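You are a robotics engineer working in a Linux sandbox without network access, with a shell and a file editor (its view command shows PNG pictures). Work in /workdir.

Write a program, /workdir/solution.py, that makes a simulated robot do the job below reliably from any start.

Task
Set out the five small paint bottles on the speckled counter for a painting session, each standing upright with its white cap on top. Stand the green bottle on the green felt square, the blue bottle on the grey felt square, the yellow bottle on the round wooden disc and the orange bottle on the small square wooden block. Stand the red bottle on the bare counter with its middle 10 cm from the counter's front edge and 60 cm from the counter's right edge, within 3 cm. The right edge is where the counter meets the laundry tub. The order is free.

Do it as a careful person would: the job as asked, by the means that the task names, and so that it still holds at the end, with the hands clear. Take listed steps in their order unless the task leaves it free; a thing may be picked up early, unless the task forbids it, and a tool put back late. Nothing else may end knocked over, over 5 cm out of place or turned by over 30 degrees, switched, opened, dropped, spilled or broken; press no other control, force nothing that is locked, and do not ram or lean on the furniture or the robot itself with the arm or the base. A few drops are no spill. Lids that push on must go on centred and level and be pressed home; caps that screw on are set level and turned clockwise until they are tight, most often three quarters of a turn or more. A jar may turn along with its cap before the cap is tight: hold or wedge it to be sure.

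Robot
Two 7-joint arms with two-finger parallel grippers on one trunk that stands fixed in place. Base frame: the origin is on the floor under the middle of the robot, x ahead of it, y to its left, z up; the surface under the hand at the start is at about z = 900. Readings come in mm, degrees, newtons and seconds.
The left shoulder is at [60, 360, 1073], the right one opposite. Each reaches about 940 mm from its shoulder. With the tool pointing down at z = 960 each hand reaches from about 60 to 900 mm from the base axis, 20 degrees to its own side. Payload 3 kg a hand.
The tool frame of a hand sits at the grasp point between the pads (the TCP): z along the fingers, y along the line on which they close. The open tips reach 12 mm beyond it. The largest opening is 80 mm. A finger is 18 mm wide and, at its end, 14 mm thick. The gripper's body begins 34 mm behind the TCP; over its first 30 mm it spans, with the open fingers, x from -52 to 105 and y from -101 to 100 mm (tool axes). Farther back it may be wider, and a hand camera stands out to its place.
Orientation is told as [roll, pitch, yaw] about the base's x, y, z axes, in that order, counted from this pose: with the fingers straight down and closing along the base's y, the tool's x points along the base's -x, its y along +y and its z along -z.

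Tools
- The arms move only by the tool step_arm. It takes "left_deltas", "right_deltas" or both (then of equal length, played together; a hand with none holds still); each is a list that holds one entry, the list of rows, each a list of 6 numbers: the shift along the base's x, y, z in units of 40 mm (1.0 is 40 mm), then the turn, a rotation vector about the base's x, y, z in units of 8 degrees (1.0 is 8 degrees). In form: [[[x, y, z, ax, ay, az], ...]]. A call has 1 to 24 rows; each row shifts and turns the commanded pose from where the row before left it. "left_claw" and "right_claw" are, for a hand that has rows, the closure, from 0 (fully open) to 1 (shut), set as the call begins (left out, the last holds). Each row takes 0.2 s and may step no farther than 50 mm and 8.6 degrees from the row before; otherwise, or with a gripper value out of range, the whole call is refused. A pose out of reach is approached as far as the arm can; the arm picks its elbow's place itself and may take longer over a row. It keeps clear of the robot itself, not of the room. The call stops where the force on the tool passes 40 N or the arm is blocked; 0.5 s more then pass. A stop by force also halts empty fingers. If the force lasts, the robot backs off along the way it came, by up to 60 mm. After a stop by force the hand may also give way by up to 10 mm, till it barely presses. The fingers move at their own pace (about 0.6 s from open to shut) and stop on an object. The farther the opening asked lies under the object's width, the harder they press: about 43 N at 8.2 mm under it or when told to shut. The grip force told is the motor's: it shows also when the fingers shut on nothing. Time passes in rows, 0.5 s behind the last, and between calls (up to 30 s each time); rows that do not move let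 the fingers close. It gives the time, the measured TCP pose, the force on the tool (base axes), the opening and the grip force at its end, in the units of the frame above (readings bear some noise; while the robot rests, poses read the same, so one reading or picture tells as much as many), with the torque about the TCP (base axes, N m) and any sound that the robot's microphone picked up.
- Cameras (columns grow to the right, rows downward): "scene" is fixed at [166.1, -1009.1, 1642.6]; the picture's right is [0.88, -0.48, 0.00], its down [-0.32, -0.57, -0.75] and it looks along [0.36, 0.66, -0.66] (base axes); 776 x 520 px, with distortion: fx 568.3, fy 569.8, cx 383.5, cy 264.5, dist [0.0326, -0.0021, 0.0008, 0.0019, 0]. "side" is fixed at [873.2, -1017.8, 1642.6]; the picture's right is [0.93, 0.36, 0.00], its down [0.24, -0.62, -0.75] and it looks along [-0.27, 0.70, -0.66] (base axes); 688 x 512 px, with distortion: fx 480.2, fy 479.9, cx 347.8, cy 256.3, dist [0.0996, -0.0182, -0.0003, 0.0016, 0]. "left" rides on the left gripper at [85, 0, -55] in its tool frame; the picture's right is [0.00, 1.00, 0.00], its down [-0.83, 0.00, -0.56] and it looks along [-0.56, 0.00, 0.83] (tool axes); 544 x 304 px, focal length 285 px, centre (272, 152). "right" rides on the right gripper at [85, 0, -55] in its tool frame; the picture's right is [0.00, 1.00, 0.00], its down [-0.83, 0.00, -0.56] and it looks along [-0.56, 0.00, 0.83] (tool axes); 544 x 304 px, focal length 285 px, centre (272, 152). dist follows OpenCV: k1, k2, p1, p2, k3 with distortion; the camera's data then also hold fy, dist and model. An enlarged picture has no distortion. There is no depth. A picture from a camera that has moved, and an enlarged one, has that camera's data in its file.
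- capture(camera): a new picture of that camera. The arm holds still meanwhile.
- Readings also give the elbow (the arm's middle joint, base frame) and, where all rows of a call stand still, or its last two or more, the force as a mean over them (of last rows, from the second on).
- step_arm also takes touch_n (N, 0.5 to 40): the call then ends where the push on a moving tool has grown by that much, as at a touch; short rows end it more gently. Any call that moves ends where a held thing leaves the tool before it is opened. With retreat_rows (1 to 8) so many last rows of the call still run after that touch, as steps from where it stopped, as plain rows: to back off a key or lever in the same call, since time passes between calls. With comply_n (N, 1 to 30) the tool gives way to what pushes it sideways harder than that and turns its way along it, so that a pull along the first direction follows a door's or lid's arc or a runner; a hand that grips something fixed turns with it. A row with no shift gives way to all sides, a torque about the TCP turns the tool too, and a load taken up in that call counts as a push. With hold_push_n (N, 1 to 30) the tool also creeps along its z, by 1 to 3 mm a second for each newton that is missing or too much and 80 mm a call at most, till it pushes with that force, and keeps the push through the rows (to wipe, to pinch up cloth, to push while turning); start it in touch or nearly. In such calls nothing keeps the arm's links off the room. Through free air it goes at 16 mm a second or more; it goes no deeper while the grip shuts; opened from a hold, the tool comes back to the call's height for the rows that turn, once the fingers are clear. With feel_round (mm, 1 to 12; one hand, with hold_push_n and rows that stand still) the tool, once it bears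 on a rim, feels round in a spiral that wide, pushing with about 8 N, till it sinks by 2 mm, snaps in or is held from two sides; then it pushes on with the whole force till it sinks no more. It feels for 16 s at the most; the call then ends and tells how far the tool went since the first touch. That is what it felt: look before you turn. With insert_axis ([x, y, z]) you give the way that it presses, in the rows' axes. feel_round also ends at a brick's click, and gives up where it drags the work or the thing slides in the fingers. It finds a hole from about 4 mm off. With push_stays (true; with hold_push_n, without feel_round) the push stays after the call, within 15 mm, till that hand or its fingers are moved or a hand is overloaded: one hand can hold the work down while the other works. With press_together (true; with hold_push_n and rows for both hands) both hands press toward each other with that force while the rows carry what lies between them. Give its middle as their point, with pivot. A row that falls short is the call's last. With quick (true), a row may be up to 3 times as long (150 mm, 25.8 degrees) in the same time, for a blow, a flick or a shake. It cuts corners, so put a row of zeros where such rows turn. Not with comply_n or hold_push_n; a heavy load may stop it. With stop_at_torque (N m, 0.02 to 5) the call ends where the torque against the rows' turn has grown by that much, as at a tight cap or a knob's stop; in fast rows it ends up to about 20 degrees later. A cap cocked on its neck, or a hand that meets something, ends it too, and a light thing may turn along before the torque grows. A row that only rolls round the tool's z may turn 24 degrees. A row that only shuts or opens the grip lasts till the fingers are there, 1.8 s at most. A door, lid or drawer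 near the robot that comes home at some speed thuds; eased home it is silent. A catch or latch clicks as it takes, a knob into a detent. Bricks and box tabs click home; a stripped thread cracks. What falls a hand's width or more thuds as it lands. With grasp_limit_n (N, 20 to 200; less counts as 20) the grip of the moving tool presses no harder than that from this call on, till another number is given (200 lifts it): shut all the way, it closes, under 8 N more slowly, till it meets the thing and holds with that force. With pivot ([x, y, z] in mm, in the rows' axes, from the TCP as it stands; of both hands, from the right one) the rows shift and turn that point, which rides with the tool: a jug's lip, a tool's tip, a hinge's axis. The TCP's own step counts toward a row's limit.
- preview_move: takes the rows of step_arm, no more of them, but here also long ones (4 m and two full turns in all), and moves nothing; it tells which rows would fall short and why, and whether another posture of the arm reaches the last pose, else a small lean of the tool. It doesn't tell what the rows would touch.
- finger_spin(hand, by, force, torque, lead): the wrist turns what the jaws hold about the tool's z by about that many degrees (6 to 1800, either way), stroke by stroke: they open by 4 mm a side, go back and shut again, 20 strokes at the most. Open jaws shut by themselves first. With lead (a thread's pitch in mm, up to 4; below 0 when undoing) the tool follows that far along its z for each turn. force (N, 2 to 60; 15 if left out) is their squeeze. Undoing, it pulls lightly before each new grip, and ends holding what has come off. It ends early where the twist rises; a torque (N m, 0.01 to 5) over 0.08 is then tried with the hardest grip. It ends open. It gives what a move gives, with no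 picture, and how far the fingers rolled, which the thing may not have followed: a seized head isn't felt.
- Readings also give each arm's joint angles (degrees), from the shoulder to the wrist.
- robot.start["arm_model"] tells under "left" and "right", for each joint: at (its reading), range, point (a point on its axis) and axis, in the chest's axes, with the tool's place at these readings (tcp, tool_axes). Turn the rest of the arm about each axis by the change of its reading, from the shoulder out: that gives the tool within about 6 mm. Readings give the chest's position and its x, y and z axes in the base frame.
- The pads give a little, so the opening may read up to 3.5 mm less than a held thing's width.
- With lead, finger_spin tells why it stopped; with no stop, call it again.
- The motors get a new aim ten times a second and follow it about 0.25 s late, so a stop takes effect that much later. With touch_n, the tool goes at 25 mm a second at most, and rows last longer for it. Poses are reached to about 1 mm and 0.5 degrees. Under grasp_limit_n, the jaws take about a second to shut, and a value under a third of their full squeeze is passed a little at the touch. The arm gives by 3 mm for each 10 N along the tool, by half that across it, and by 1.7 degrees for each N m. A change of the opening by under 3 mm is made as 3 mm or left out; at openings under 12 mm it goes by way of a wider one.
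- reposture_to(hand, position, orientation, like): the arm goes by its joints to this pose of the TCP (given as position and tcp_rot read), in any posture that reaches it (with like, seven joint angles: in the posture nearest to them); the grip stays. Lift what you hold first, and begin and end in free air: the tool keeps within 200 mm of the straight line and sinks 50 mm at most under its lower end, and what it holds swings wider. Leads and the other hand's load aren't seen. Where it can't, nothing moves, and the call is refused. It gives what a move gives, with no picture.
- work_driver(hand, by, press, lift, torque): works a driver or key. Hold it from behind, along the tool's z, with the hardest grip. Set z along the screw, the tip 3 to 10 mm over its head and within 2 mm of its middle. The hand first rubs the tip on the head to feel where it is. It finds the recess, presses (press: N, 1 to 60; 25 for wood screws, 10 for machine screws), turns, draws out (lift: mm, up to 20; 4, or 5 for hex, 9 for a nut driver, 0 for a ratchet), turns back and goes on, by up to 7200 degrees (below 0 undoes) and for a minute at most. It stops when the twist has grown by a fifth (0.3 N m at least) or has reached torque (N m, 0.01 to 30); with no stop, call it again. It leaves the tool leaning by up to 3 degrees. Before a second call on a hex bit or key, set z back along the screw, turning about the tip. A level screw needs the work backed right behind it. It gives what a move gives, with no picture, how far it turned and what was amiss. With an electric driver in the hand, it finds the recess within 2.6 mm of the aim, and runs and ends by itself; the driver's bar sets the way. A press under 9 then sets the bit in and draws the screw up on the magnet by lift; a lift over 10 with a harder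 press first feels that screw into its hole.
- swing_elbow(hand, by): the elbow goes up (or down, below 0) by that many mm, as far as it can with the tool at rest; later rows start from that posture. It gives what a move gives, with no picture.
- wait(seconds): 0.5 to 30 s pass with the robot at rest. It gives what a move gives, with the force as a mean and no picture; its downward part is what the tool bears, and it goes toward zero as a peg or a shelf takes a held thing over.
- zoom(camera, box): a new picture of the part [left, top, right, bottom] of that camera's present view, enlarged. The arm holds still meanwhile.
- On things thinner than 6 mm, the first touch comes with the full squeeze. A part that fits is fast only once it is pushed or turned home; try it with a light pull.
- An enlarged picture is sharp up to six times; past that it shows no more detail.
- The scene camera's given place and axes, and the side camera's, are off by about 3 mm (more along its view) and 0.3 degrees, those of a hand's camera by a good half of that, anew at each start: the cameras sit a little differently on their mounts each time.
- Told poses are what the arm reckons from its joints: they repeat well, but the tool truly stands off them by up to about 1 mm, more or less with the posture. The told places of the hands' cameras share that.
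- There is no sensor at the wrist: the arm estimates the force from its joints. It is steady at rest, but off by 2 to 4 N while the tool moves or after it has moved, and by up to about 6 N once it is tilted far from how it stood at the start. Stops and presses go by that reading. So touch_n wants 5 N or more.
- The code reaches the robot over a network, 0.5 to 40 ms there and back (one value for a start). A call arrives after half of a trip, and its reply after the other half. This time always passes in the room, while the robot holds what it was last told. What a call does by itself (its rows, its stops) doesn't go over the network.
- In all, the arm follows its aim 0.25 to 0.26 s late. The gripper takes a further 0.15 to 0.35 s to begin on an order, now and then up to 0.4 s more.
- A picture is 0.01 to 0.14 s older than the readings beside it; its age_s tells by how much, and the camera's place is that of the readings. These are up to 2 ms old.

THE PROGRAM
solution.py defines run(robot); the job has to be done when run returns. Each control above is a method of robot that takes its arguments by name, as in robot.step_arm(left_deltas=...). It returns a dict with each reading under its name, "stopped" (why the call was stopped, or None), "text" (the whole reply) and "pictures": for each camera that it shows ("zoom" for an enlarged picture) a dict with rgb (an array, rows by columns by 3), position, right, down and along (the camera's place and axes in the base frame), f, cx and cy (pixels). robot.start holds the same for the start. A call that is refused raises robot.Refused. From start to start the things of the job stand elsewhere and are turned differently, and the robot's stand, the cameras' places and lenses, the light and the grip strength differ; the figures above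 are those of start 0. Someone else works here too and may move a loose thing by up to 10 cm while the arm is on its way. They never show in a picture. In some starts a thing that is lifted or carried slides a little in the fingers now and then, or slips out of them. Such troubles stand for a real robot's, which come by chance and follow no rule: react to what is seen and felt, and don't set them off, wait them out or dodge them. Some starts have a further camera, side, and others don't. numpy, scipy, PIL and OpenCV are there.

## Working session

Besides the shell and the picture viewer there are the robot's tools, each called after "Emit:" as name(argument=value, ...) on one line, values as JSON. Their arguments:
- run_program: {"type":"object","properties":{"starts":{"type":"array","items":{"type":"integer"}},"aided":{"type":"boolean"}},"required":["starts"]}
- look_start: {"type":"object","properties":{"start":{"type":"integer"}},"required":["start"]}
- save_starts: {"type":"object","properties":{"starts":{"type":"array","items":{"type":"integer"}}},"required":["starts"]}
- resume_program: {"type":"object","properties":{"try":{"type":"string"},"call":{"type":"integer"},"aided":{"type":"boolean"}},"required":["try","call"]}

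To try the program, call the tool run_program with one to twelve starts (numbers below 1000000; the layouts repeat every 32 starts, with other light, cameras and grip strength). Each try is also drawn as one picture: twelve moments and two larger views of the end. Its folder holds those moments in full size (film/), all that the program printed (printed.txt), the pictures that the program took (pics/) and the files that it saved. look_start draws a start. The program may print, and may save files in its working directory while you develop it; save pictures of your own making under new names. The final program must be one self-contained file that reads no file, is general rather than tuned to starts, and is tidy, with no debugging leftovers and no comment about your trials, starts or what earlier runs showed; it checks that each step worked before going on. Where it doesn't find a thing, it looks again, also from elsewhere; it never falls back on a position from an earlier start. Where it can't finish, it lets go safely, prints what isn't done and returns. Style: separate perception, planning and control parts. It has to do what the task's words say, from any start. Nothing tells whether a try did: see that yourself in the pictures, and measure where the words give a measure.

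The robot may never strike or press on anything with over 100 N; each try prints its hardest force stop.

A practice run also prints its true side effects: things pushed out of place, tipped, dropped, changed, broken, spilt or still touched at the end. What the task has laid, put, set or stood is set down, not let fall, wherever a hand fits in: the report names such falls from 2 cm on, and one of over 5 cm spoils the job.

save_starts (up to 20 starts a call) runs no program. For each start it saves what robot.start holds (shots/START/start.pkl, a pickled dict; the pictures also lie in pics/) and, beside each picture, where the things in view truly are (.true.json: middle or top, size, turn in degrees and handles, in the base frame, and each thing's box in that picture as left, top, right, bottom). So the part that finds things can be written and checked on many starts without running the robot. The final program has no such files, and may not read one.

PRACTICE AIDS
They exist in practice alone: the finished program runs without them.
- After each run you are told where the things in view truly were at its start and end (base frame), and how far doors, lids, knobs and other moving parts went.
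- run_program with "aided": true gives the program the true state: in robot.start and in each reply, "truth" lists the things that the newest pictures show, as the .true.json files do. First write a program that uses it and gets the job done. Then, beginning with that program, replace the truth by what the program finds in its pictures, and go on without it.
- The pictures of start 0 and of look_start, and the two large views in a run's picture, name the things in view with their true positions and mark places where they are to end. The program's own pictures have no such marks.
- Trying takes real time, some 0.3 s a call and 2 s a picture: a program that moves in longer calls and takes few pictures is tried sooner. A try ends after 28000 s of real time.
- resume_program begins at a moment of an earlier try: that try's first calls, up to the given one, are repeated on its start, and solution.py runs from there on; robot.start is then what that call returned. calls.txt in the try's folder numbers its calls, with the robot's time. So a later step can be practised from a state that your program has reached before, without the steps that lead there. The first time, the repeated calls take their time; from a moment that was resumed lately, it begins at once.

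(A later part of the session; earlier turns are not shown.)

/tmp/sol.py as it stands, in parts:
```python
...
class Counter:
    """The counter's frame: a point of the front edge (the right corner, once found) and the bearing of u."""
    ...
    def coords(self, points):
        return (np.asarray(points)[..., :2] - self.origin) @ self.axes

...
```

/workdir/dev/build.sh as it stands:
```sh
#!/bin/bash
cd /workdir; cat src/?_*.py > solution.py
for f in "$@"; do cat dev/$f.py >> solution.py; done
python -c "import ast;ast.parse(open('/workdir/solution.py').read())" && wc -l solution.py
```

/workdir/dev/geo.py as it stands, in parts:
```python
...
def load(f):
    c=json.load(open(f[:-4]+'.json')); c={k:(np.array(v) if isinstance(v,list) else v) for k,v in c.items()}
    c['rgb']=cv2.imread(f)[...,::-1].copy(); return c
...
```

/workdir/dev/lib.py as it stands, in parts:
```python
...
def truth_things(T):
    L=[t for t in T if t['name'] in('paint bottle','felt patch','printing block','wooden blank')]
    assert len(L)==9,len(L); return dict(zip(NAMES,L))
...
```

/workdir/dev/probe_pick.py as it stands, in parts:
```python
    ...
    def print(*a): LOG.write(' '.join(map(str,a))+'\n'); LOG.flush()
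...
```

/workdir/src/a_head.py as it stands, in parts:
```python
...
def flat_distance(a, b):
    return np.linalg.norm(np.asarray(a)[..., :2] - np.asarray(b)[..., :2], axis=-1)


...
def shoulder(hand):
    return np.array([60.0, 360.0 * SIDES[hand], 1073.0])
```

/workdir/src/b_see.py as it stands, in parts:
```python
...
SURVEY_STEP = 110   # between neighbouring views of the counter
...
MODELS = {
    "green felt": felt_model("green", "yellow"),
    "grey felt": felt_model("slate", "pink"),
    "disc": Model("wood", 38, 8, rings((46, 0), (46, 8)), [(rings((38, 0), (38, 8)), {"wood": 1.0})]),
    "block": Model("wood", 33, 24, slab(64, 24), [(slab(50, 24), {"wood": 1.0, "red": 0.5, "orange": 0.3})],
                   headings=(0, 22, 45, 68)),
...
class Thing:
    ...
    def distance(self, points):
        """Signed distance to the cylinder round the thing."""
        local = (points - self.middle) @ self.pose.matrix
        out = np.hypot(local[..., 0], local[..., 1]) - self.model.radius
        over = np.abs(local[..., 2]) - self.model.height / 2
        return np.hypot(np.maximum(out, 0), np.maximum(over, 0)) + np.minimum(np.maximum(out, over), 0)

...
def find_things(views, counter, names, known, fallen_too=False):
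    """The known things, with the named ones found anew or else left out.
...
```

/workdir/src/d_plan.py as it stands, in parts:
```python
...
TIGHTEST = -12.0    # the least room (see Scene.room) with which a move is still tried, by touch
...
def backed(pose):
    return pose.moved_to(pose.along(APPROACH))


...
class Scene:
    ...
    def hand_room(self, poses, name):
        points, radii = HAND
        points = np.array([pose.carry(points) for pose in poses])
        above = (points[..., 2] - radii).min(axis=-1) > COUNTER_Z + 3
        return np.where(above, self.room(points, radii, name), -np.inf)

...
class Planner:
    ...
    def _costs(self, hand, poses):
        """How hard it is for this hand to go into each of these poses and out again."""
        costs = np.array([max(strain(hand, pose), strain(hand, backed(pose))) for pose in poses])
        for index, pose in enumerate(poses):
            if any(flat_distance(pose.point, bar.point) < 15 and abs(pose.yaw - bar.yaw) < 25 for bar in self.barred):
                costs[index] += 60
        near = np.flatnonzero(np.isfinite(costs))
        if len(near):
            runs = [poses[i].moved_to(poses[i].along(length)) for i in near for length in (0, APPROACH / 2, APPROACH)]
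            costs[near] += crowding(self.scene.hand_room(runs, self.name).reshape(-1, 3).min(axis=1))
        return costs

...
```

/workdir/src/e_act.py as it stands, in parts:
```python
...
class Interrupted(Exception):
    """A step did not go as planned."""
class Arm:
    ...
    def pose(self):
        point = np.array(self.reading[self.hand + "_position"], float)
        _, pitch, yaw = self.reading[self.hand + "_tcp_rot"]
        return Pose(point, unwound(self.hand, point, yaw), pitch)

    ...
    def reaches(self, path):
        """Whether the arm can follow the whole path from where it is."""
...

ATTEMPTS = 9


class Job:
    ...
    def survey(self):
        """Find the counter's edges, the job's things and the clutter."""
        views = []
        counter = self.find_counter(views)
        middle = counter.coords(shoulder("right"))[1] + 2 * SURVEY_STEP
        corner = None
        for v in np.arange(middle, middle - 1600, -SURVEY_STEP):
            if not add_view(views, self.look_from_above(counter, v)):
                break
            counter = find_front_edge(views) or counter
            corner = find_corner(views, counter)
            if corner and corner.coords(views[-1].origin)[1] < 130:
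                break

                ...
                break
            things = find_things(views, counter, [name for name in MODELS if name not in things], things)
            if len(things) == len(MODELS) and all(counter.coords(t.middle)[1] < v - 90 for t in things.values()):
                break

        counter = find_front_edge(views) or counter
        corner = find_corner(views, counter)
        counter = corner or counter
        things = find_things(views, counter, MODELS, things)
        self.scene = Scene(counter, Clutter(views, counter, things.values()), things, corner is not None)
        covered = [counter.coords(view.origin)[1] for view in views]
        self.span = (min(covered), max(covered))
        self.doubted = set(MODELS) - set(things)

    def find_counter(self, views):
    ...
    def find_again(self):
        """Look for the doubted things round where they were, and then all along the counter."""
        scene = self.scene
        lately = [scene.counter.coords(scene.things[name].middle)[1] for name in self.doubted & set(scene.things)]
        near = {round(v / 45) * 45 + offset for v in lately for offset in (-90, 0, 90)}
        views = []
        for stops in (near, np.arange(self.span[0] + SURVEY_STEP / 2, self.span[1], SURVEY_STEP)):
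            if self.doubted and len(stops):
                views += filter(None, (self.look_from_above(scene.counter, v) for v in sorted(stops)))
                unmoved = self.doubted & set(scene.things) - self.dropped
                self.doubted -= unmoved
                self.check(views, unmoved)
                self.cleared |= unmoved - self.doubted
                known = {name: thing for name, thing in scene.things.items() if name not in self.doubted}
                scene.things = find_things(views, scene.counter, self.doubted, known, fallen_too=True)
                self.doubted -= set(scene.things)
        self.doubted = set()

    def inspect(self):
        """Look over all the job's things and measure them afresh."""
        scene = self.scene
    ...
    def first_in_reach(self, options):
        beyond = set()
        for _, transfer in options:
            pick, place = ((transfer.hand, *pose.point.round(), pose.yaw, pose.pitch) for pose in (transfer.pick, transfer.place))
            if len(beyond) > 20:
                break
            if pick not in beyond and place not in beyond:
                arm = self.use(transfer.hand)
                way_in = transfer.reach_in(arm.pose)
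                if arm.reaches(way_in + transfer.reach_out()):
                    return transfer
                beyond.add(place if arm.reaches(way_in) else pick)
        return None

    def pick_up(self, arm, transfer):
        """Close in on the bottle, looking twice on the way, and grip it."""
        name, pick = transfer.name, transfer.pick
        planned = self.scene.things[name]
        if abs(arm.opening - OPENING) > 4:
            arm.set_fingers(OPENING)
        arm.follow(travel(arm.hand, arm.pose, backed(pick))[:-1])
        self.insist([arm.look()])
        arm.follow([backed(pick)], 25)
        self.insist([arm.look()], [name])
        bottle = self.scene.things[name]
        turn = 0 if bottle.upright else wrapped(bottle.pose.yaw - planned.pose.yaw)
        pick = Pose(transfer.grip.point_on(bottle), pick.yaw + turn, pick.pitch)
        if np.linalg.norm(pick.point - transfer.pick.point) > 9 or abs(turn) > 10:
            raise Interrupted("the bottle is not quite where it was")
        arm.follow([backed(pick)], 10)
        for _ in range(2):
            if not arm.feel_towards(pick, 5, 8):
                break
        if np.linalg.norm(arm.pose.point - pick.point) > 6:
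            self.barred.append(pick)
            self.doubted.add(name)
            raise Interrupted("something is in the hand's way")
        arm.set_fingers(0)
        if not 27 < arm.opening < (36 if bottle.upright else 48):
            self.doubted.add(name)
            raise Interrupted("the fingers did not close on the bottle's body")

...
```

```bash
cd /workdir && python - <<'E'
p='src/e_act.py'; s=open(p).read()
s=s.replace('''        if np.linalg.norm(pick.point - transfer.pick.point) > 9 or abs(turn) > 10:
            raise Interrupted("the bottle is not quite where it was")
''','''        if self.scene.hand_room([pick, backed(pick)], name).min() < TIGHTEST:
            self.barred.append(transfer.pick)
            raise Interrupted("seen from close by, there is no room for the hand")
''')
s=s.replace("ATTEMPTS = 9\n","ATTEMPTS = 24       # transfers of one bottle, before it is given up\n")
s=s.replace('''                beyond.add(place if arm.reaches(way_in) else pick)
''','''                if arm.reaches(way_in):
                    beyond.add(place)
                else:
                    beyond.add(pick)
                    self.barred.append(transfer.pick)
''')
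open(p,'w').write(s)
p='src/d_plan.py'; s=open(p).read()
old=s[s.index('        for index, pose in enumerate(poses):\n            if any(flat_distance(pose.point, bar.point)'):s.index('        near = np.flatnonzero(np.isfinite(costs))')]
new='''        for (index, pose), bar in itertools.product(enumerate(poses), self.barred):
            if abs(pose.yaw - bar.yaw) < 25 and abs(pose.pitch - bar.pitch) < 15 and np.linalg.norm(pose.point - bar.point) < 40:
                costs[index] += 40
'''
s=s.replace(old,new)
open(p,'w').write(s)
E
cat > dev/moves.py <<'E'
"""things that moved between two shots although no hand was near them"""
import sys,glob,pickle,numpy as np
for d in sorted(sum((glob.glob('/workdir/runs/%s*'%a) for a in sys.argv[1:]),[])):
    sh=[s for s in pickle.load(open(d+'/shots.pkl','rb')) if s['truth']]; last={}
    for i,s in enumerate(sh):
        from collections import Counter; c=Counter(t['name'] for t in s['truth']); n=Counter()
        for t in s['truth']:
            n[t['name']]+=1; k=(t['name'],n[t['name']],c[t['name']])
            if 'centre' not in t or (c[t['name']]>1 and t['name'] not in('paint bottle','felt patch')): continue
            p=np.array(t['centre'])
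            if k in last and np.linalg.norm(p-last[k])>5 and not any(np.linalg.norm((sh[j]['pose'][0]-last[k])[:2])<40 for j in range(max(0,i-2),i+1)):
                print(d[14:],'shot',i,k,last[k],p)
            last[k]=p
E
python dev/moves.py 008 009 011 012 | cut -c1-130 | head -20; dev/build.sh tail sc_move
```

```text
011_start22 shot 41 ('paint bottle', 5, 5) [ 317. -504.  916.] [ 360. -460.  994.]
011_start9 shot 48 ('paint bottle', 1, 5) [624. 234. 916.] [672. 205. 998.]
012_start10 shot 23 ('paint bottle', 2, 5) [599. 250. 916.] [604. 251. 916.]
012_start10 shot 56 ('paint bottle', 1, 5) [581. 161. 916.] [621. 153. 916.]
012_start12 shot 26 ('paint bottle', 2, 5) [642. 239. 916.] [693. 250. 916.]
012_start12 shot 40 ('paint bottle', 2, 5) [614. 305. 918.] [670. 275. 998.]
012_start12 shot 48 ('paint bottle', 4, 5) [ 613. -132.  949.] [630. -81. 926.]
012_start13 shot 23 ('paint bottle', 1, 5) [600. 263. 916.] [584. 201. 997.]
1451 solution.py
```

Emit:
run_program(starts=[16,17,18,19], aided=true)

```text
start 16: the program ran to its end; ended at 243 s after 187 calls; force stops 0; side effects: none; picture: runs/013_start16/film.png
truly, at the start (base frame, mm): paint bottle middle [547.0, 207.0, 949.0], turned 31.0 degrees; felt patch middle [653.0, 319.0, 903.0], turned -11.0 degrees; paint bottle middle [670.0, 230.0, 949.0], turned 0.0 degrees; felt patch middle [525.0, 315.0, 903.0], turned 175.0 degrees; paint bottle middle [530.0, -200.0, 949.0], turned 0.0 degrees; wooden blank middle [537.0, -309.0, 904.0], turned -18.0 degrees; paint bottle middle [620.0, -190.0, 949.0], turned 0.0 degrees; printing block middle [625.0, -42.0, 912.0], turned 117.0 degrees; paint bottle middle [562.0, 62.0, 949.0], turned 84.0 degrees; dye counter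 top top [600.0, -110.0, 900.0], turned -90.0 degrees; hot plate dial middle [657.0, -320.0, 939.0], turned to 0.0 degrees (shut 0.0, open 160.0); dye pot middle [810.0, -270.0, 1035.0], turned -90.0 degrees; dye jug middle [570.0, -470.0, 972.0], turned -90.0 degrees; hot plate middle [802.0, -270.0, 941.0], turned -90.0 degrees; magnifier light middle [562.0, 456.0, 969.0], turned -90.0 degrees; magnifier light switch middle [562.0, 462.0, 920.0], turned to -10.0 degrees (shut -10.0, open 10.0)
truly, at the end (base frame, mm): paint bottle middle [656.0, 319.0, 955.0], turned 31.0 degrees; felt patch middle [653.0, 319.0, 903.0], turned -11.0 degrees; paint bottle middle [525.0, 314.0, 955.0], turned 1.0 degrees; felt patch middle [525.0, 315.0, 903.0], turned 175.0 degrees; paint bottle middle [540.0, -311.0, 957.0], turned 0.0 degrees; wooden blank middle [537.0, -309.0, 904.0], turned -18.0 degrees; paint bottle middle [628.0, -43.0, 973.0], turned 0.0 degrees; printing block middle [625.0, -42.0, 912.0], turned 117.0 degrees; paint bottle middle [585.0, -130.0, 949.0], turned 54.0 degrees; dye counter top top [600.0, -110.0, 900.0], turned -90.0 degrees; magnifier light middle [562.0, 456.0, 969.0], turned -90.0 degrees; magnifier light switch middle [562.0, 462.0, 920.0], turned to -10.0 degrees (shut -10.0, open 10.0); spare battery middle [680.0, 440.0, 925.0], turned 0.0 degrees; batik wax pot dial middle [752.0, 290.0, 932.0], turned to 0.0 degrees (shut 0.0, open 140.0); flat battery middle [680.0, 480.0, 925.0], turned 0.0 degrees; batik wax pot middle [835.0, 290.0, 955.0], turned -90.0 degrees
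truly, parts that move: hot plate dial turns from 0 (shut) to 160 (open) degrees: 0 at the start, 0 to 0 on the way, 0 at the end; magnifier light switch turns from -10 (shut) to 10 (open) degrees: -10 at the start, -10 to -10 on the way, -10 at the end; batik wax pot dial turns from 0 (shut) to 140 (open) degrees: 0 at the start, 0 to 0 on the way, 0 at the end; ultrasonic cleaner start key slides from 0 (shut) to 3 (open) mm: -0 at the start, -0 to -0 on the way, -0 at the end; ultrasonic cleaner lid turns from 0 (shut) to 95 (open) degrees: -0 at the start, -0 to -0 on the way, -0 at the end; wool wash bottle pump slides from 0 (shut) to 16 (open) mm: -0 at the start, -0 to -0 on the way, -0 at the end; kettle switch turns from 0 (shut) to 14 (open) degrees: 0 at the start, 0 to 0 on the way, 0 at the end; kettle lid turns from 0 (shut) to 82 (open) degrees: -0 at the start, -0 to -0 on the way, -0 at the end
STAGED move yellow [  0. -13.]
STAGED move blue [47. 50.]
STAGED move green felt [11. 35.]
Interrupted: not where expected: yellow
Interrupted: not where expected: blue
All five bottles stand on their places.
calls 187 shots 51 clock 242.7 cpu 30

start 17: the program ran to its end; ended at 252 s after 192 calls; force stops 0; side effects: none; picture: runs/013_start17/film.png
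truly, at the start (base frame, mm): paint bottle middle [665.0, 206.0, 949.0], turned -40.0 degrees; felt patch middle [783.0, 361.0, 903.0], turned -11.0 degrees; paint bottle middle [770.0, 230.0, 949.0], turned 0.0 degrees; felt patch middle [640.0, 335.0, 903.0], turned 52.0 degrees; paint bottle middle [648.0, -192.0, 949.0], turned 83.0 degrees; wooden blank middle [626.0, -309.0, 904.0], turned -45.0 degrees; paint bottle middle [724.0, -221.0, 949.0], turned 63.0 degrees; printing block middle [740.0, 132.0, 912.0], turned -17.0 degrees; paint bottle middle [692.0, 3.0, 949.0], turned -28.0 degrees; dye counter top top [700.0, -110.0, 900.0], turned -90.0 degrees; hot plate dial middle [757.0, -320.0, 939.0], turned to 0.0 degrees (shut 0.0, open 160.0); dye pot middle [910.0, -270.0, 1035.0], turned -90.0 degrees; magnifier light middle [662.0, 456.0, 969.0], turned -90.0 degrees; magnifier light switch middle [662.0, 462.0, 920.0], turned to -10.0 degrees (shut -10.0, open 10.0); ultrasonic cleaner start key middle [854.0, 10.0, 942.0], slid to -0.0 (shut 0.0, open 3.0); spare battery middle [780.0, 440.0, 925.0], turned 0.0 degrees
truly, at the end (base frame, mm): paint bottle middle [783.0, 362.0, 955.0], turned -30.0 degrees; felt patch middle [783.0, 361.0, 903.0], turned -11.0 degrees; paint bottle middle [640.0, 337.0, 955.0], turned 24.0 degrees; felt patch middle [640.0, 335.0, 903.0], turned 52.0 degrees; paint bottle middle [627.0, -309.0, 957.0], turned 104.0 degrees; wooden blank middle [626.0, -309.0, 904.0], turned -45.0 degrees; paint bottle middle [739.0, 132.0, 973.0], turned 103.0 degrees; printing block middle [740.0, 132.0, 912.0], turned -17.0 degrees; paint bottle middle [683.0, -127.0, 949.0], turned -28.0 degrees; dye counter top top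 [700.0, -110.0, 900.0], turned -90.0 degrees; magnifier light middle [662.0, 456.0, 969.0], turned -90.0 degrees; magnifier light switch middle [662.0, 462.0, 920.0], turned to -10.0 degrees (shut -10.0, open 10.0); spare battery middle [780.0, 440.0, 925.0], turned 0.0 degrees; flat battery middle [780.0, 480.0, 925.0], turned 0.0 degrees; batik wax pot dial middle [852.0, 290.0, 932.0], turned to 0.0 degrees (shut 0.0, open 140.0); batik wax pot middle [935.0, 290.0, 955.0], turned -90.0 degrees
truly, parts that move: hot plate dial turns from 0 (shut) to 160 (open) degrees: 0 at the start, 0 to 0 on the way, 0 at the end; magnifier light switch turns from -10 (shut) to 10 (open) degrees: -10 at the start, -10 to -10 on the way, -10 at the end; ultrasonic cleaner start key slides from 0 (shut) to 3 (open) mm: -0 at the start, -0 to -0 on the way, -0 at the end; ultrasonic cleaner lid turns from 0 (shut) to 95 (open) degrees: -0 at the start, -0 to -0 on the way, -0 at the end; batik wax pot dial turns from 0 (shut) to 140 (open) degrees: 0 at the start, 0 to 0 on the way, 0 at the end; wool wash bottle pump slides from 0 (shut) to 16 (open) mm: -0 at the start, -0 to -0 on the way, -0 at the end; kettle switch turns from 0 (shut) to 14 (open) degrees: 0 at the start, 0 to 0 on the way, 0 at the end; kettle lid turns from 0 (shut) to 82 (open) degrees: -0 at the start, -0 to -0 on the way, -0 at the end
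STAGED move green felt [ 2. 27.]
STAGED move disc [ 30. -22.]
STAGED move green [-15.  24.]
Interrupted: not where expected: green felt
Interrupted: not where expected: disc
All five bottles stand on their places.
calls 192 shots 53 clock 251.6 cpu 26

start 18: the program ran to its end; ended at 265 s after 193 calls; force stops 0; side effects: none; picture: runs/013_start18/film.png
truly, at the start (base frame, mm): paint bottle middle [580.0, 270.0, 949.0], turned 0.0 degrees; felt patch middle [758.0, 403.0, 903.0], turned -3.0 degrees; paint bottle middle [720.0, 280.0, 949.0], turned 0.0 degrees; felt patch middle [623.0, 378.0, 903.0], turned -125.0 degrees; paint bottle middle [573.0, -131.0, 949.0], turned -38.0 degrees; wooden blank middle [573.0, -267.0, 904.0], turned -108.0 degrees; paint bottle middle [681.0, -161.0, 949.0], turned 155.0 degrees; printing block middle [735.0, 197.0, 912.0], turned -101.0 degrees; paint bottle middle [640.0, 52.0, 949.0], turned -168.0 degrees; dye counter top top [650.0, -60.0, 900.0], turned -90.0 degrees; dye pot middle [860.0, -220.0, 1035.0], turned -90.0 degrees; magnifier light middle [612.0, 506.0, 969.0], turned -90.0 degrees; hot plate dial middle [707.0, -270.0, 939.0], turned to 0.0 degrees (shut 0.0, open 160.0); magnifier light switch middle [612.0, 512.0, 920.0], turned to -10.0 degrees (shut -10.0, open 10.0); spare battery middle [730.0, 490.0, 925.0], turned 0.0 degrees; hot plate middle [852.0, -220.0, 941.0], turned -90.0 degrees
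truly, at the end (base frame, mm): paint bottle middle [758.0, 400.0, 955.0], turned 5.0 degrees; felt patch middle [758.0, 403.0, 903.0], turned -3.0 degrees; paint bottle middle [626.0, 377.0, 955.0], turned 41.0 degrees; felt patch middle [623.0, 378.0, 903.0], turned -125.0 degrees; paint bottle middle [574.0, -267.0, 957.0], turned -38.0 degrees; wooden blank middle [573.0, -267.0, 904.0], turned -108.0 degrees; paint bottle middle [735.0, 196.0, 973.0], turned 156.0 degrees; printing block middle [735.0, 197.0, 912.0], turned -101.0 degrees; paint bottle middle [629.0, -83.0, 949.0], turned -168.0 degrees; dye counter top top [650.0, -60.0, 900.0], turned -90.0 degrees; magnifier light middle [612.0, 506.0, 969.0], turned -90.0 degrees; magnifier light switch middle [612.0, 512.0, 920.0], turned to -10.0 degrees (shut -10.0, open 10.0); spare battery middle [730.0, 490.0, 925.0], turned 0.0 degrees; flat battery middle [730.0, 530.0, 925.0], turned 0.0 degrees; batik wax pot dial middle [802.0, 340.0, 932.0], turned to 0.0 degrees (shut 0.0, open 140.0); batik wax pot middle [885.0, 340.0, 955.0], turned -90.0 degrees
truly, parts that move: hot plate dial turns from 0 (shut) to 160 (open) degrees: 0 at the start, 0 to 0 on the way, 0 at the end; magnifier light switch turns from -10 (shut) to 10 (open) degrees: -10 at the start, -10 to -10 on the way, -10 at the end; ultrasonic cleaner start key slides from 0 (shut) to 3 (open) mm: -0 at the start, -0 to -0 on the way, -0 at the end; ultrasonic cleaner lid turns from 0 (shut) to 95 (open) degrees: -0 at the start, -0 to -0 on the way, -0 at the end; batik wax pot dial turns from 0 (shut) to 140 (open) degrees: 0 at the start, 0 to 0 on the way, 0 at the end; wool wash bottle pump slides from 0 (shut) to 16 (open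) mm: -0 at the start, -0 to -0 on the way, -0 at the end; kettle switch turns from 0 (shut) to 14 (open) degrees: 0 at the start, 0 to 0 on the way, 0 at the end; kettle lid turns from 0 (shut) to 82 (open) degrees: -0 at the start, -0 to -0 on the way, -0 at the end
STAGED move green [47.  7.]
STAGED move yellow [-25.  16.]
STAGED move block [38. 49.]
Interrupted: not where expected: yellow
Interrupted: not where expected: green
All five bottles stand on their places.
calls 193 shots 52 clock 265.2 cpu 29

start 19: the program ran to its end; ended at 288 s after 220 calls; force stops 0; side effects: none; picture: runs/013_start19/film.png
truly, at the start (base frame, mm): paint bottle middle [530.0, 220.0, 949.0], turned 0.0 degrees; felt patch middle [528.0, 297.0, 903.0], turned -10.0 degrees; paint bottle middle [657.0, 220.0, 949.0], turned 91.0 degrees; felt patch middle [519.0, 123.0, 903.0], turned -110.0 degrees; paint bottle middle [513.0, -199.0, 949.0], turned 130.0 degrees; wooden blank middle [515.0, -301.0, 904.0], turned -109.0 degrees; paint bottle middle [634.0, -226.0, 949.0], turned 4.0 degrees; printing block middle [683.0, -89.0, 912.0], turned 164.0 degrees; paint bottle middle [576.0, 35.0, 949.0], turned -151.0 degrees; dye counter top top [600.0, -110.0, 900.0], turned -90.0 degrees; hot plate dial middle [657.0, -320.0, 939.0], turned to 0.0 degrees (shut 0.0, open 160.0); dye jug middle [570.0, -470.0, 972.0], turned -90.0 degrees; dye pot middle [810.0, -270.0, 1035.0], turned -90.0 degrees; batik wax pot dial middle [752.0, 290.0, 932.0], turned to 0.0 degrees (shut 0.0, open 140.0); ultrasonic cleaner lid middle [839.0, 60.0, 999.0], turned to -0.0 degrees (shut 0.0, open 95.0); ultrasonic cleaner start key middle [754.0, 10.0, 942.0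], slid to -0.0 (shut 0.0, open 3.0)
truly, at the end (base frame, mm): paint bottle middle [529.0, 295.0, 955.0], turned 0.0 degrees; felt patch middle [528.0, 297.0, 903.0], turned -10.0 degrees; paint bottle middle [521.0, 122.0, 955.0], turned 92.0 degrees; felt patch middle [519.0, 123.0, 903.0], turned -110.0 degrees; paint bottle middle [517.0, -301.0, 957.0], turned 131.0 degrees; wooden blank middle [515.0, -301.0, 904.0], turned -109.0 degrees; paint bottle middle [684.0, -89.0, 973.0], turned -46.0 degrees; printing block middle [683.0, -89.0, 912.0], turned 164.0 degrees; paint bottle middle [580.0, -129.0, 949.0], turned -151.0 degrees; dye counter top top [600.0, -110.0, 900.0], turned -90.0 degrees; magnifier light middle [562.0, 456.0, 969.0], turned -90.0 degrees; magnifier light switch middle [562.0, 462.0, 920.0], turned to -10.0 degrees (shut -10.0, open 10.0); spare battery middle [680.0, 440.0, 925.0], turned 0.0 degrees; batik wax pot dial middle [752.0, 290.0, 932.0], turned to 0.0 degrees (shut 0.0, open 140.0); flat battery middle [680.0, 480.0, 925.0], turned 0.0 degrees; batik wax pot middle [835.0, 290.0, 955.0], turned -90.0 degrees
truly, parts that move: hot plate dial turns from 0 (shut) to 160 (open) degrees: 0 at the start, 0 to 0 on the way, 0 at the end; batik wax pot dial turns from 0 (shut) to 140 (open) degrees: 0 at the start, 0 to 0 on the way, 0 at the end; ultrasonic cleaner lid turns from 0 (shut) to 95 (open) degrees: -0 at the start, -0 to -0 on the way, -0 at the end; ultrasonic cleaner start key slides from 0 (shut) to 3 (open) mm: -0 at the start, -0 to -0 on the way, -0 at the end; magnifier light switch turns from -10 (shut) to 10 (open) degrees: -10 at the start, -10 to -10 on the way, -10 at the end; wool wash bottle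 pump slides from 0 (shut) to 16 (open) mm: -0 at the start, -0 to -0 on the way, -0 at the end; kettle switch turns from 0 (shut) to 14 (open) degrees: 0 at the start, 0 to 0 on the way, 0 at the end; kettle lid turns from 0 (shut) to 82 (open) degrees: -0 at the start, -0 to -0 on the way, -0 at the end
STAGED move green felt [43. -3.]
STAGED move disc [ 85. -27.]
STAGED move green [ 30. -22.]
Interrupted: not where expected: green, green felt
Interrupted: not where expected: disc
All five bottles stand on their places.
calls 220 shots 58 clock 287.6 cpu 31
```

```bash
cd /workdir && python - <<'E'
import sys,json,glob,pickle; sys.path.insert(0,'dev')
import numpy as np
from lib import truth_things
tall={}
def tj(k):
    out=[]
    for f in sorted(glob.glob(f'shots/{k}/pics/*.true.json')):
        T=json.load(open(f)); out.append(T['things'] if isinstance(T,dict) else T)
    return out
for k in range(32):
    L=tj(k); top=[x for T in L for x in T if x['name']=='dye counter top'][0]; A=np.radians(top['yaw']+90); U=np.array([np.cos(A),np.sin(A)]); V=np.array([-U[1],U[0]]); c=top['top'][:2]-120*U-620*V
    for T in L:
        for t in T:
            if 'foot_top_z' in t and t['foot_top_z'][1]>1060:
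                d=t['centre'][:2]-c; tall[t['name']]=(round(d@U),round(d@V),t['foot_top_z'],t['size'][:2])
for k,v in tall.items(): print(k,v)
for d in sorted(glob.glob('runs/009*')+glob.glob('runs/01[123]*')):
    k=int(d.split('start')[1]); a=[truth_things(T) for T in tj(k) if sum(t['name'] in('paint bottle','felt patch','printing block','wooden blank') for t in T)==9][0]
    sh=pickle.load(open(d+'/shots.pkl','rb')); i=[j for j,s in enumerate(sh) if s['things']][0]
    b=truth_things(sh[i]['truth']); m={n:round(float(np.linalg.norm(np.subtract(a[n]['centre'],b[n]['centre'])))) for n in a}
    if max(m.values())>2: print(d,m)
E
```

```text
dye pot (330, 460, [982.0, 1087.0], [262.0, 179.0])
```

```bash
cd /workdir && python - <<'E'
p='src/e_act.py'; s=open(p).read()
s=s.replace('''        """Find the counter's edges, the job's things and the clutter."""
        views = []
        counter = self.find_counter(views)
        middle = counter.coords(shoulder("right"))[1] + 2 * SURVEY_STEP
''','''        """Find the counter's edges, the job's things and the clutter; if any is missing, again from elsewhere."""
        for steps in (2, 2.5, 1.25):
            self.sweep(steps * SURVEY_STEP)
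            if self.scene.corner_found and not self.doubted:
                return

    def sweep(self, offset):
        """Look along the counter, from a point beside the right shoulder to its right end and then leftwards."""
        views = []
        counter = self.find_counter(views)
        middle = counter.coords(shoulder("right"))[1] + offset
''')
s=s.replace('''        things = find_things(views, counter, MODELS, things)
''','''        things = find_things(views, counter, MODELS, things)
        things = find_things(views, counter, set(MODELS) - set(things), things, fallen_too=True)
''')
s=s.replace('''                self.doubted -= set(scene.things)
        self.doubted = set()
''','''                self.doubted -= set(scene.things)
        self.doubted = set()
        if any(scene.clutter.distance(thing.middle[None])[0] < 0 for thing in scene.things.values()):
            self.survey()
''')
open(p,'w').write(s)
E
dev/build.sh tail; python -c "
import cv2,numpy as np
a=cv2.imread('shots/3/pics/000_scene.png'); b=cv2.imread('shots/14/pics/000_scene.png'); h=min(a.shape[0],b.shape[0]); cv2.imwrite('dev/s.png',np.hstack([a[:h],b[:h]]))"
```

```text
1449 solution.py
```

View /workdir/dev/s.png

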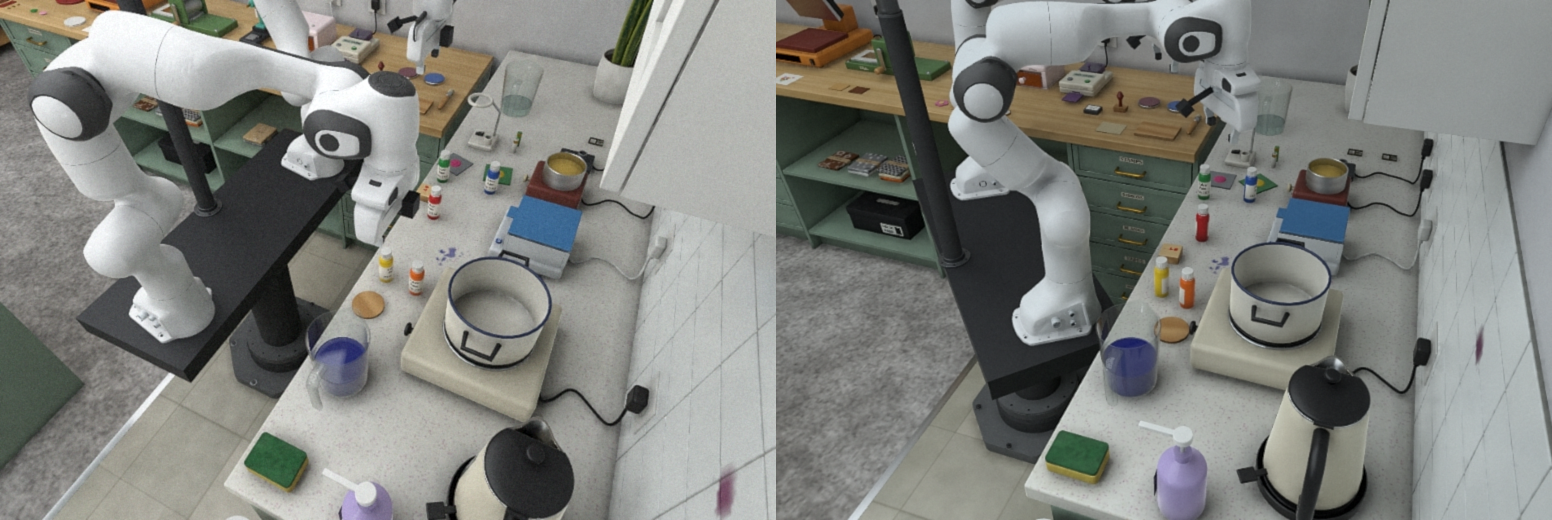

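Emit:
run_program(starts=[116,117,119,120,121,122,123,124,125,126,127,111])

```text
start 116: the program ran to its end; ended at 221 s after 164 calls; force stops 0; side effects: none; picture: runs/014_start116/film.png
truly, at the start (base frame, mm): paint bottle middle [580.0, 270.0, 949.0], turned 0.0 degrees; felt patch middle [746.0, 382.0, 903.0], turned -104.0 degrees; paint bottle middle [725.0, 290.0, 949.0], turned 168.0 degrees; felt patch middle [615.0, 345.0, 903.0], turned -89.0 degrees; paint bottle middle [593.0, -110.0, 949.0], turned -56.0 degrees; wooden blank middle [570.0, -195.0, 904.0], turned 5.0 degrees; paint bottle middle [676.0, -126.0, 949.0], turned -175.0 degrees; printing block middle [595.0, 179.0, 912.0], turned -76.0 degrees; paint bottle middle [640.0, 99.0, 949.0], turned 79.0 degrees; dye counter top top [650.0, -60.0, 900.0], turned -90.0 degrees; hot plate dial middle [707.0, -270.0, 939.0], turned to 0.0 degrees (shut 0.0, open 160.0); dye jug middle [620.0, -420.0, 972.0], turned -90.0 degrees; dye pot middle [860.0, -220.0, 1035.0], turned -90.0 degrees; magnifier light middle [612.0, 506.0, 969.0], turned -90.0 degrees; magnifier light switch middle [612.0, 512.0, 920.0], turned to -10.0 degrees (shut -10.0, open 10.0); hot plate middle [852.0, -220.0, 941.0], turned -90.0 degrees
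truly, at the end (base frame, mm): paint bottle middle [747.0, 383.0, 955.0], turned 0.0 degrees; felt patch middle [746.0, 382.0, 903.0], turned -104.0 degrees; paint bottle middle [615.0, 347.0, 955.0], turned 169.0 degrees; felt patch middle [615.0, 345.0, 903.0], turned -89.0 degrees; paint bottle middle [570.0, -193.0, 957.0], turned -59.0 degrees; wooden blank middle [570.0, -195.0, 904.0], turned 5.0 degrees; paint bottle middle [597.0, 180.0, 973.0], turned -176.0 degrees; printing block middle [595.0, 179.0, 912.0], turned -76.0 degrees; paint bottle middle [628.0, -78.0, 949.0], turned 79.0 degrees; dye counter top top [650.0, -60.0, 900.0], turned -90.0 degrees; magnifier light middle [612.0, 506.0, 969.0], turned -90.0 degrees; magnifier light switch middle [612.0, 512.0, 920.0], turned to -10.0 degrees (shut -10.0, open 10.0); spare battery middle [730.0, 490.0, 925.0], turned 0.0 degrees; flat battery middle [730.0, 530.0, 925.0], turned 0.0 degrees; batik wax pot dial middle [802.0, 340.0, 932.0], turned to 0.0 degrees (shut 0.0, open 140.0); batik wax pot middle [885.0, 340.0, 955.0], turned -90.0 degrees
truly, parts that move: hot plate dial turns from 0 (shut) to 160 (open) degrees: 0 at the start, 0 to 0 on the way, 0 at the end; magnifier light switch turns from -10 (shut) to 10 (open) degrees: -10 at the start, -10 to -10 on the way, -10 at the end; ultrasonic cleaner start key slides from 0 (shut) to 3 (open) mm: -0 at the start, -0 to -0 on the way, -0 at the end; batik wax pot dial turns from 0 (shut) to 140 (open) degrees: 0 at the start, 0 to 0 on the way, 0 at the end; ultrasonic cleaner lid turns from 0 (shut) to 95 (open) degrees: -0 at the start, -0 to -0 on the way, -0 at the end; kettle switch turns from 0 (shut) to 14 (open) degrees: 0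 at the start, 0 to 0 on the way, 0 at the end; kettle lid turns from 0 (shut) to 82 (open) degrees: -0 at the start, -0 to -0 on the way, -0 at the end; wool wash bottle pump slides from 0 (shut) to 16 (open) mm: -0 at the start, -0 to -0 on the way, -0 at the end
All five bottles stand on their places.
calls 164 shots 44 clock 220.7 cpu 23

start 117: the program ran to its end; ended at 218 s after 168 calls; force stops 0; side effects: none; picture: runs/014_start117/film.png
truly, at the start (base frame, mm): paint bottle middle [522.0, 242.0, 949.0], turned -138.0 degrees; felt patch middle [704.0, 324.0, 903.0], turned 74.0 degrees; paint bottle middle [670.0, 230.0, 949.0], turned 0.0 degrees; felt patch middle [584.0, 338.0, 903.0], turned -5.0 degrees; paint bottle middle [530.0, -200.0, 949.0], turned 0.0 degrees; wooden blank middle [544.0, -324.0, 904.0], turned 178.0 degrees; paint bottle middle [609.0, -218.0, 949.0], turned 17.0 degrees; printing block middle [535.0, -47.0, 912.0], turned 42.0 degrees; paint bottle middle [591.0, 29.0, 949.0], turned -112.0 degrees; dye counter top top [600.0, -110.0, 900.0], turned -90.0 degrees; hot plate dial middle [657.0, -320.0, 939.0], turned to 0.0 degrees (shut 0.0, open 160.0); dye pot middle [810.0, -270.0, 1035.0], turned -90.0 degrees; dye jug middle [570.0, -470.0, 972.0], turned -90.0 degrees; magnifier light middle [562.0, 456.0, 969.0], turned -90.0 degrees; magnifier light switch middle [562.0, 462.0, 920.0], turned to -10.0 degrees (shut -10.0, open 10.0); hot plate middle [802.0, -270.0, 941.0], turned -90.0 degrees
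truly, at the end (base frame, mm): paint bottle middle [704.0, 324.0, 955.0], turned -139.0 degrees; felt patch middle [704.0, 324.0, 903.0], turned 74.0 degrees; paint bottle middle [584.0, 341.0, 955.0], turned 32.0 degrees; felt patch middle [584.0, 338.0, 903.0], turned -5.0 degrees; paint bottle middle [545.0, -326.0, 957.0], turned -30.0 degrees; wooden blank middle [544.0, -324.0, 904.0], turned 178.0 degrees; paint bottle middle [536.0, -47.0, 973.0], turned 16.0 degrees; printing block middle [535.0, -47.0, 912.0], turned 42.0 degrees; paint bottle middle [581.0, -128.0, 949.0], turned -142.0 degrees; dye counter top top [600.0, -110.0, 900.0], turned -90.0 degrees; magnifier light middle [562.0, 456.0, 969.0], turned -90.0 degrees; magnifier light switch middle [562.0, 462.0, 920.0], turned to -10.0 degrees (shut -10.0, open 10.0); spare battery middle [680.0, 440.0, 925.0], turned 0.0 degrees; flat battery middle [680.0, 480.0, 925.0], turned 0.0 degrees; batik wax pot dial middle [752.0, 290.0, 932.0], turned to 0.0 degrees (shut 0.0, open 140.0); batik wax pot middle [835.0, 290.0, 955.0], turned -90.0 degrees
truly, parts that move: hot plate dial turns from 0 (shut) to 160 (open) degrees: 0 at the start, 0 to 0 on the way, 0 at the end; magnifier light switch turns from -10 (shut) to 10 (open) degrees: -10 at the start, -10 to -10 on the way, -10 at the end; batik wax pot dial turns from 0 (shut) to 140 (open) degrees: 0 at the start, 0 to 0 on the way, 0 at the end; ultrasonic cleaner start key slides from 0 (shut) to 3 (open) mm: -0 at the start, -0 to -0 on the way, -0 at the end; ultrasonic cleaner lid turns from 0 (shut) to 95 (open) degrees: -0 at the start, -0 to -0 on the way, -0 at the end; wool wash bottle pump slides from 0 (shut) to 16 (open)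 mm: -0 at the start, -0 to -0 on the way, -0 at the end; kettle switch turns from 0 (shut) to 14 (open) degrees: 0 at the start, 0 to 0 on the way, 0 at the end; kettle lid turns from 0 (shut) to 82 (open) degrees: -0 at the start, -0 to -0 on the way, -0 at the end
All five bottles stand on their places.
calls 168 shots 45 clock 217.5 cpu 22

start 119: the program ran to its end; ended at 255 s after 192 calls; force stops 0; side effects: none; picture: runs/014_start119/film.png
truly, at the start (base frame, mm): paint bottle middle [530.0, 233.0, 949.0], turned 62.0 degrees; felt patch middle [565.0, 336.0, 903.0], turned -160.0 degrees; paint bottle middle [677.0, 213.0, 949.0], turned 156.0 degrees; felt patch middle [567.0, 131.0, 903.0], turned -124.0 degrees; paint bottle middle [519.0, -181.0, 949.0], turned -91.0 degrees; wooden blank middle [528.0, -298.0, 904.0], turned -103.0 degrees; paint bottle middle [611.0, -192.0, 949.0], turned -3.0 degrees; printing block middle [666.0, 315.0, 912.0], turned 20.0 degrees; paint bottle middle [584.0, 4.0, 949.0], turned 26.0 degrees; dye counter top top [600.0, -110.0, 900.0], turned -90.0 degrees; magnifier light middle [562.0, 456.0, 969.0], turned -90.0 degrees; hot plate dial middle [657.0, -320.0, 939.0], turned to 0.0 degrees (shut 0.0, open 160.0); magnifier light switch middle [562.0, 462.0, 920.0], turned to -10.0 degrees (shut -10.0, open 10.0); spare battery middle [680.0, 440.0, 925.0], turned 0.0 degrees; dye pot middle [810.0, -270.0, 1035.0], turned -90.0 degrees; flat battery middle [680.0, 480.0, 925.0], turned 0.0 degrees
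truly, at the end (base frame, mm): paint bottle middle [562.0, 336.0, 955.0], turned 93.0 degrees; felt patch middle [565.0, 336.0, 903.0], turned -160.0 degrees; paint bottle middle [567.0, 133.0, 955.0], turned 156.0 degrees; felt patch middle [567.0, 131.0, 903.0], turned -124.0 degrees; paint bottle middle [531.0, -298.0, 957.0], turned -93.0 degrees; wooden blank middle [528.0, -298.0, 904.0], turned -103.0 degrees; paint bottle middle [668.0, 317.0, 973.0], turned -13.0 degrees; printing block middle [666.0, 315.0, 912.0], turned 20.0 degrees; paint bottle middle [578.0, -130.0, 949.0], turned 21.0 degrees; dye counter top top [600.0, -110.0, 900.0], turned -90.0 degrees; magnifier light middle [562.0, 456.0, 969.0], turned -90.0 degrees; magnifier light switch middle [562.0, 462.0, 920.0], turned to -10.0 degrees (shut -10.0, open 10.0); spare battery middle [680.0, 440.0, 925.0], turned 0.0 degrees; flat battery middle [680.0, 480.0, 925.0], turned 0.0 degrees; batik wax pot dial middle [752.0, 290.0, 932.0], turned to 0.0 degrees (shut 0.0, open 140.0); batik wax pot middle [835.0, 290.0, 955.0], turned -90.0 degrees
truly, parts that move: hot plate dial turns from 0 (shut) to 160 (open) degrees: 0 at the start, 0 to 0 on the way, 0 at the end; magnifier light switch turns from -10 (shut) to 10 (open) degrees: -10 at the start, -10 to -10 on the way, -10 at the end; ultrasonic cleaner start key slides from 0 (shut) to 3 (open) mm: -0 at the start, -0 to -0 on the way, -0 at the end; batik wax pot dial turns from 0 (shut) to 140 (open) degrees: 0 at the start, 0 to 0 on the way, 0 at the end; ultrasonic cleaner lid turns from 0 (shut) to 95 (open) degrees: -0 at the start, -0 to -0 on the way, -0 at the end; wool wash bottle pump slides from 0 (shut) to 16 (open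) mm: -0 at the start, -0 to -0 on the way, -0 at the end; kettle switch turns from 0 (shut) to 14 (open) degrees: 0 at the start, 0 to 0 on the way, 0 at the end; kettle lid turns from 0 (shut) to 82 (open) degrees: -0 at the start, -0 to -0 on the way, -0 at the end
Interrupted: stopped in row 10 (left hand): the held thing left the tool; the commanded pose is now the measured one
All five bottles stand on their places.
calls 192 shots 49 clock 255.1 cpu 26

start 120: the program ran to its end; ended at 220 s after 167 calls; force stops 0; side effects: none; picture: runs/014_start120/film.png
truly, at the start (base frame, mm): paint bottle middle [523.0, 297.0, 949.0], turned 118.0 degrees; felt patch middle [680.0, 370.0, 903.0], turned 0.0 degrees; paint bottle middle [677.0, 284.0, 949.0], turned -140.0 degrees; felt patch middle [566.0, 386.0, 903.0], turned 178.0 degrees; paint bottle middle [529.0, -125.0, 949.0], turned 157.0 degrees; wooden blank middle [561.0, -259.0, 904.0], turned 59.0 degrees; paint bottle middle [619.0, -151.0, 949.0], turned -39.0 degrees; printing block middle [518.0, 130.0, 912.0], turned 84.0 degrees; paint bottle middle [580.0, 70.0, 949.0], turned 0.0 degrees; dye counter top top [600.0, -60.0, 900.0], turned -90.0 degrees; dye pot middle [810.0, -220.0, 1035.0], turned -90.0 degrees; hot plate dial middle [657.0, -270.0, 939.0], turned to 0.0 degrees (shut 0.0, open 160.0); hot plate middle [802.0, -220.0, 941.0], turned -90.0 degrees; magnifier light middle [562.0, 506.0, 969.0], turned -90.0 degrees; dye jug middle [570.0, -420.0, 972.0], turned -90.0 degrees; magnifier light switch middle [562.0, 512.0, 920.0], turned to -10.0 degrees (shut -10.0, open 10.0)
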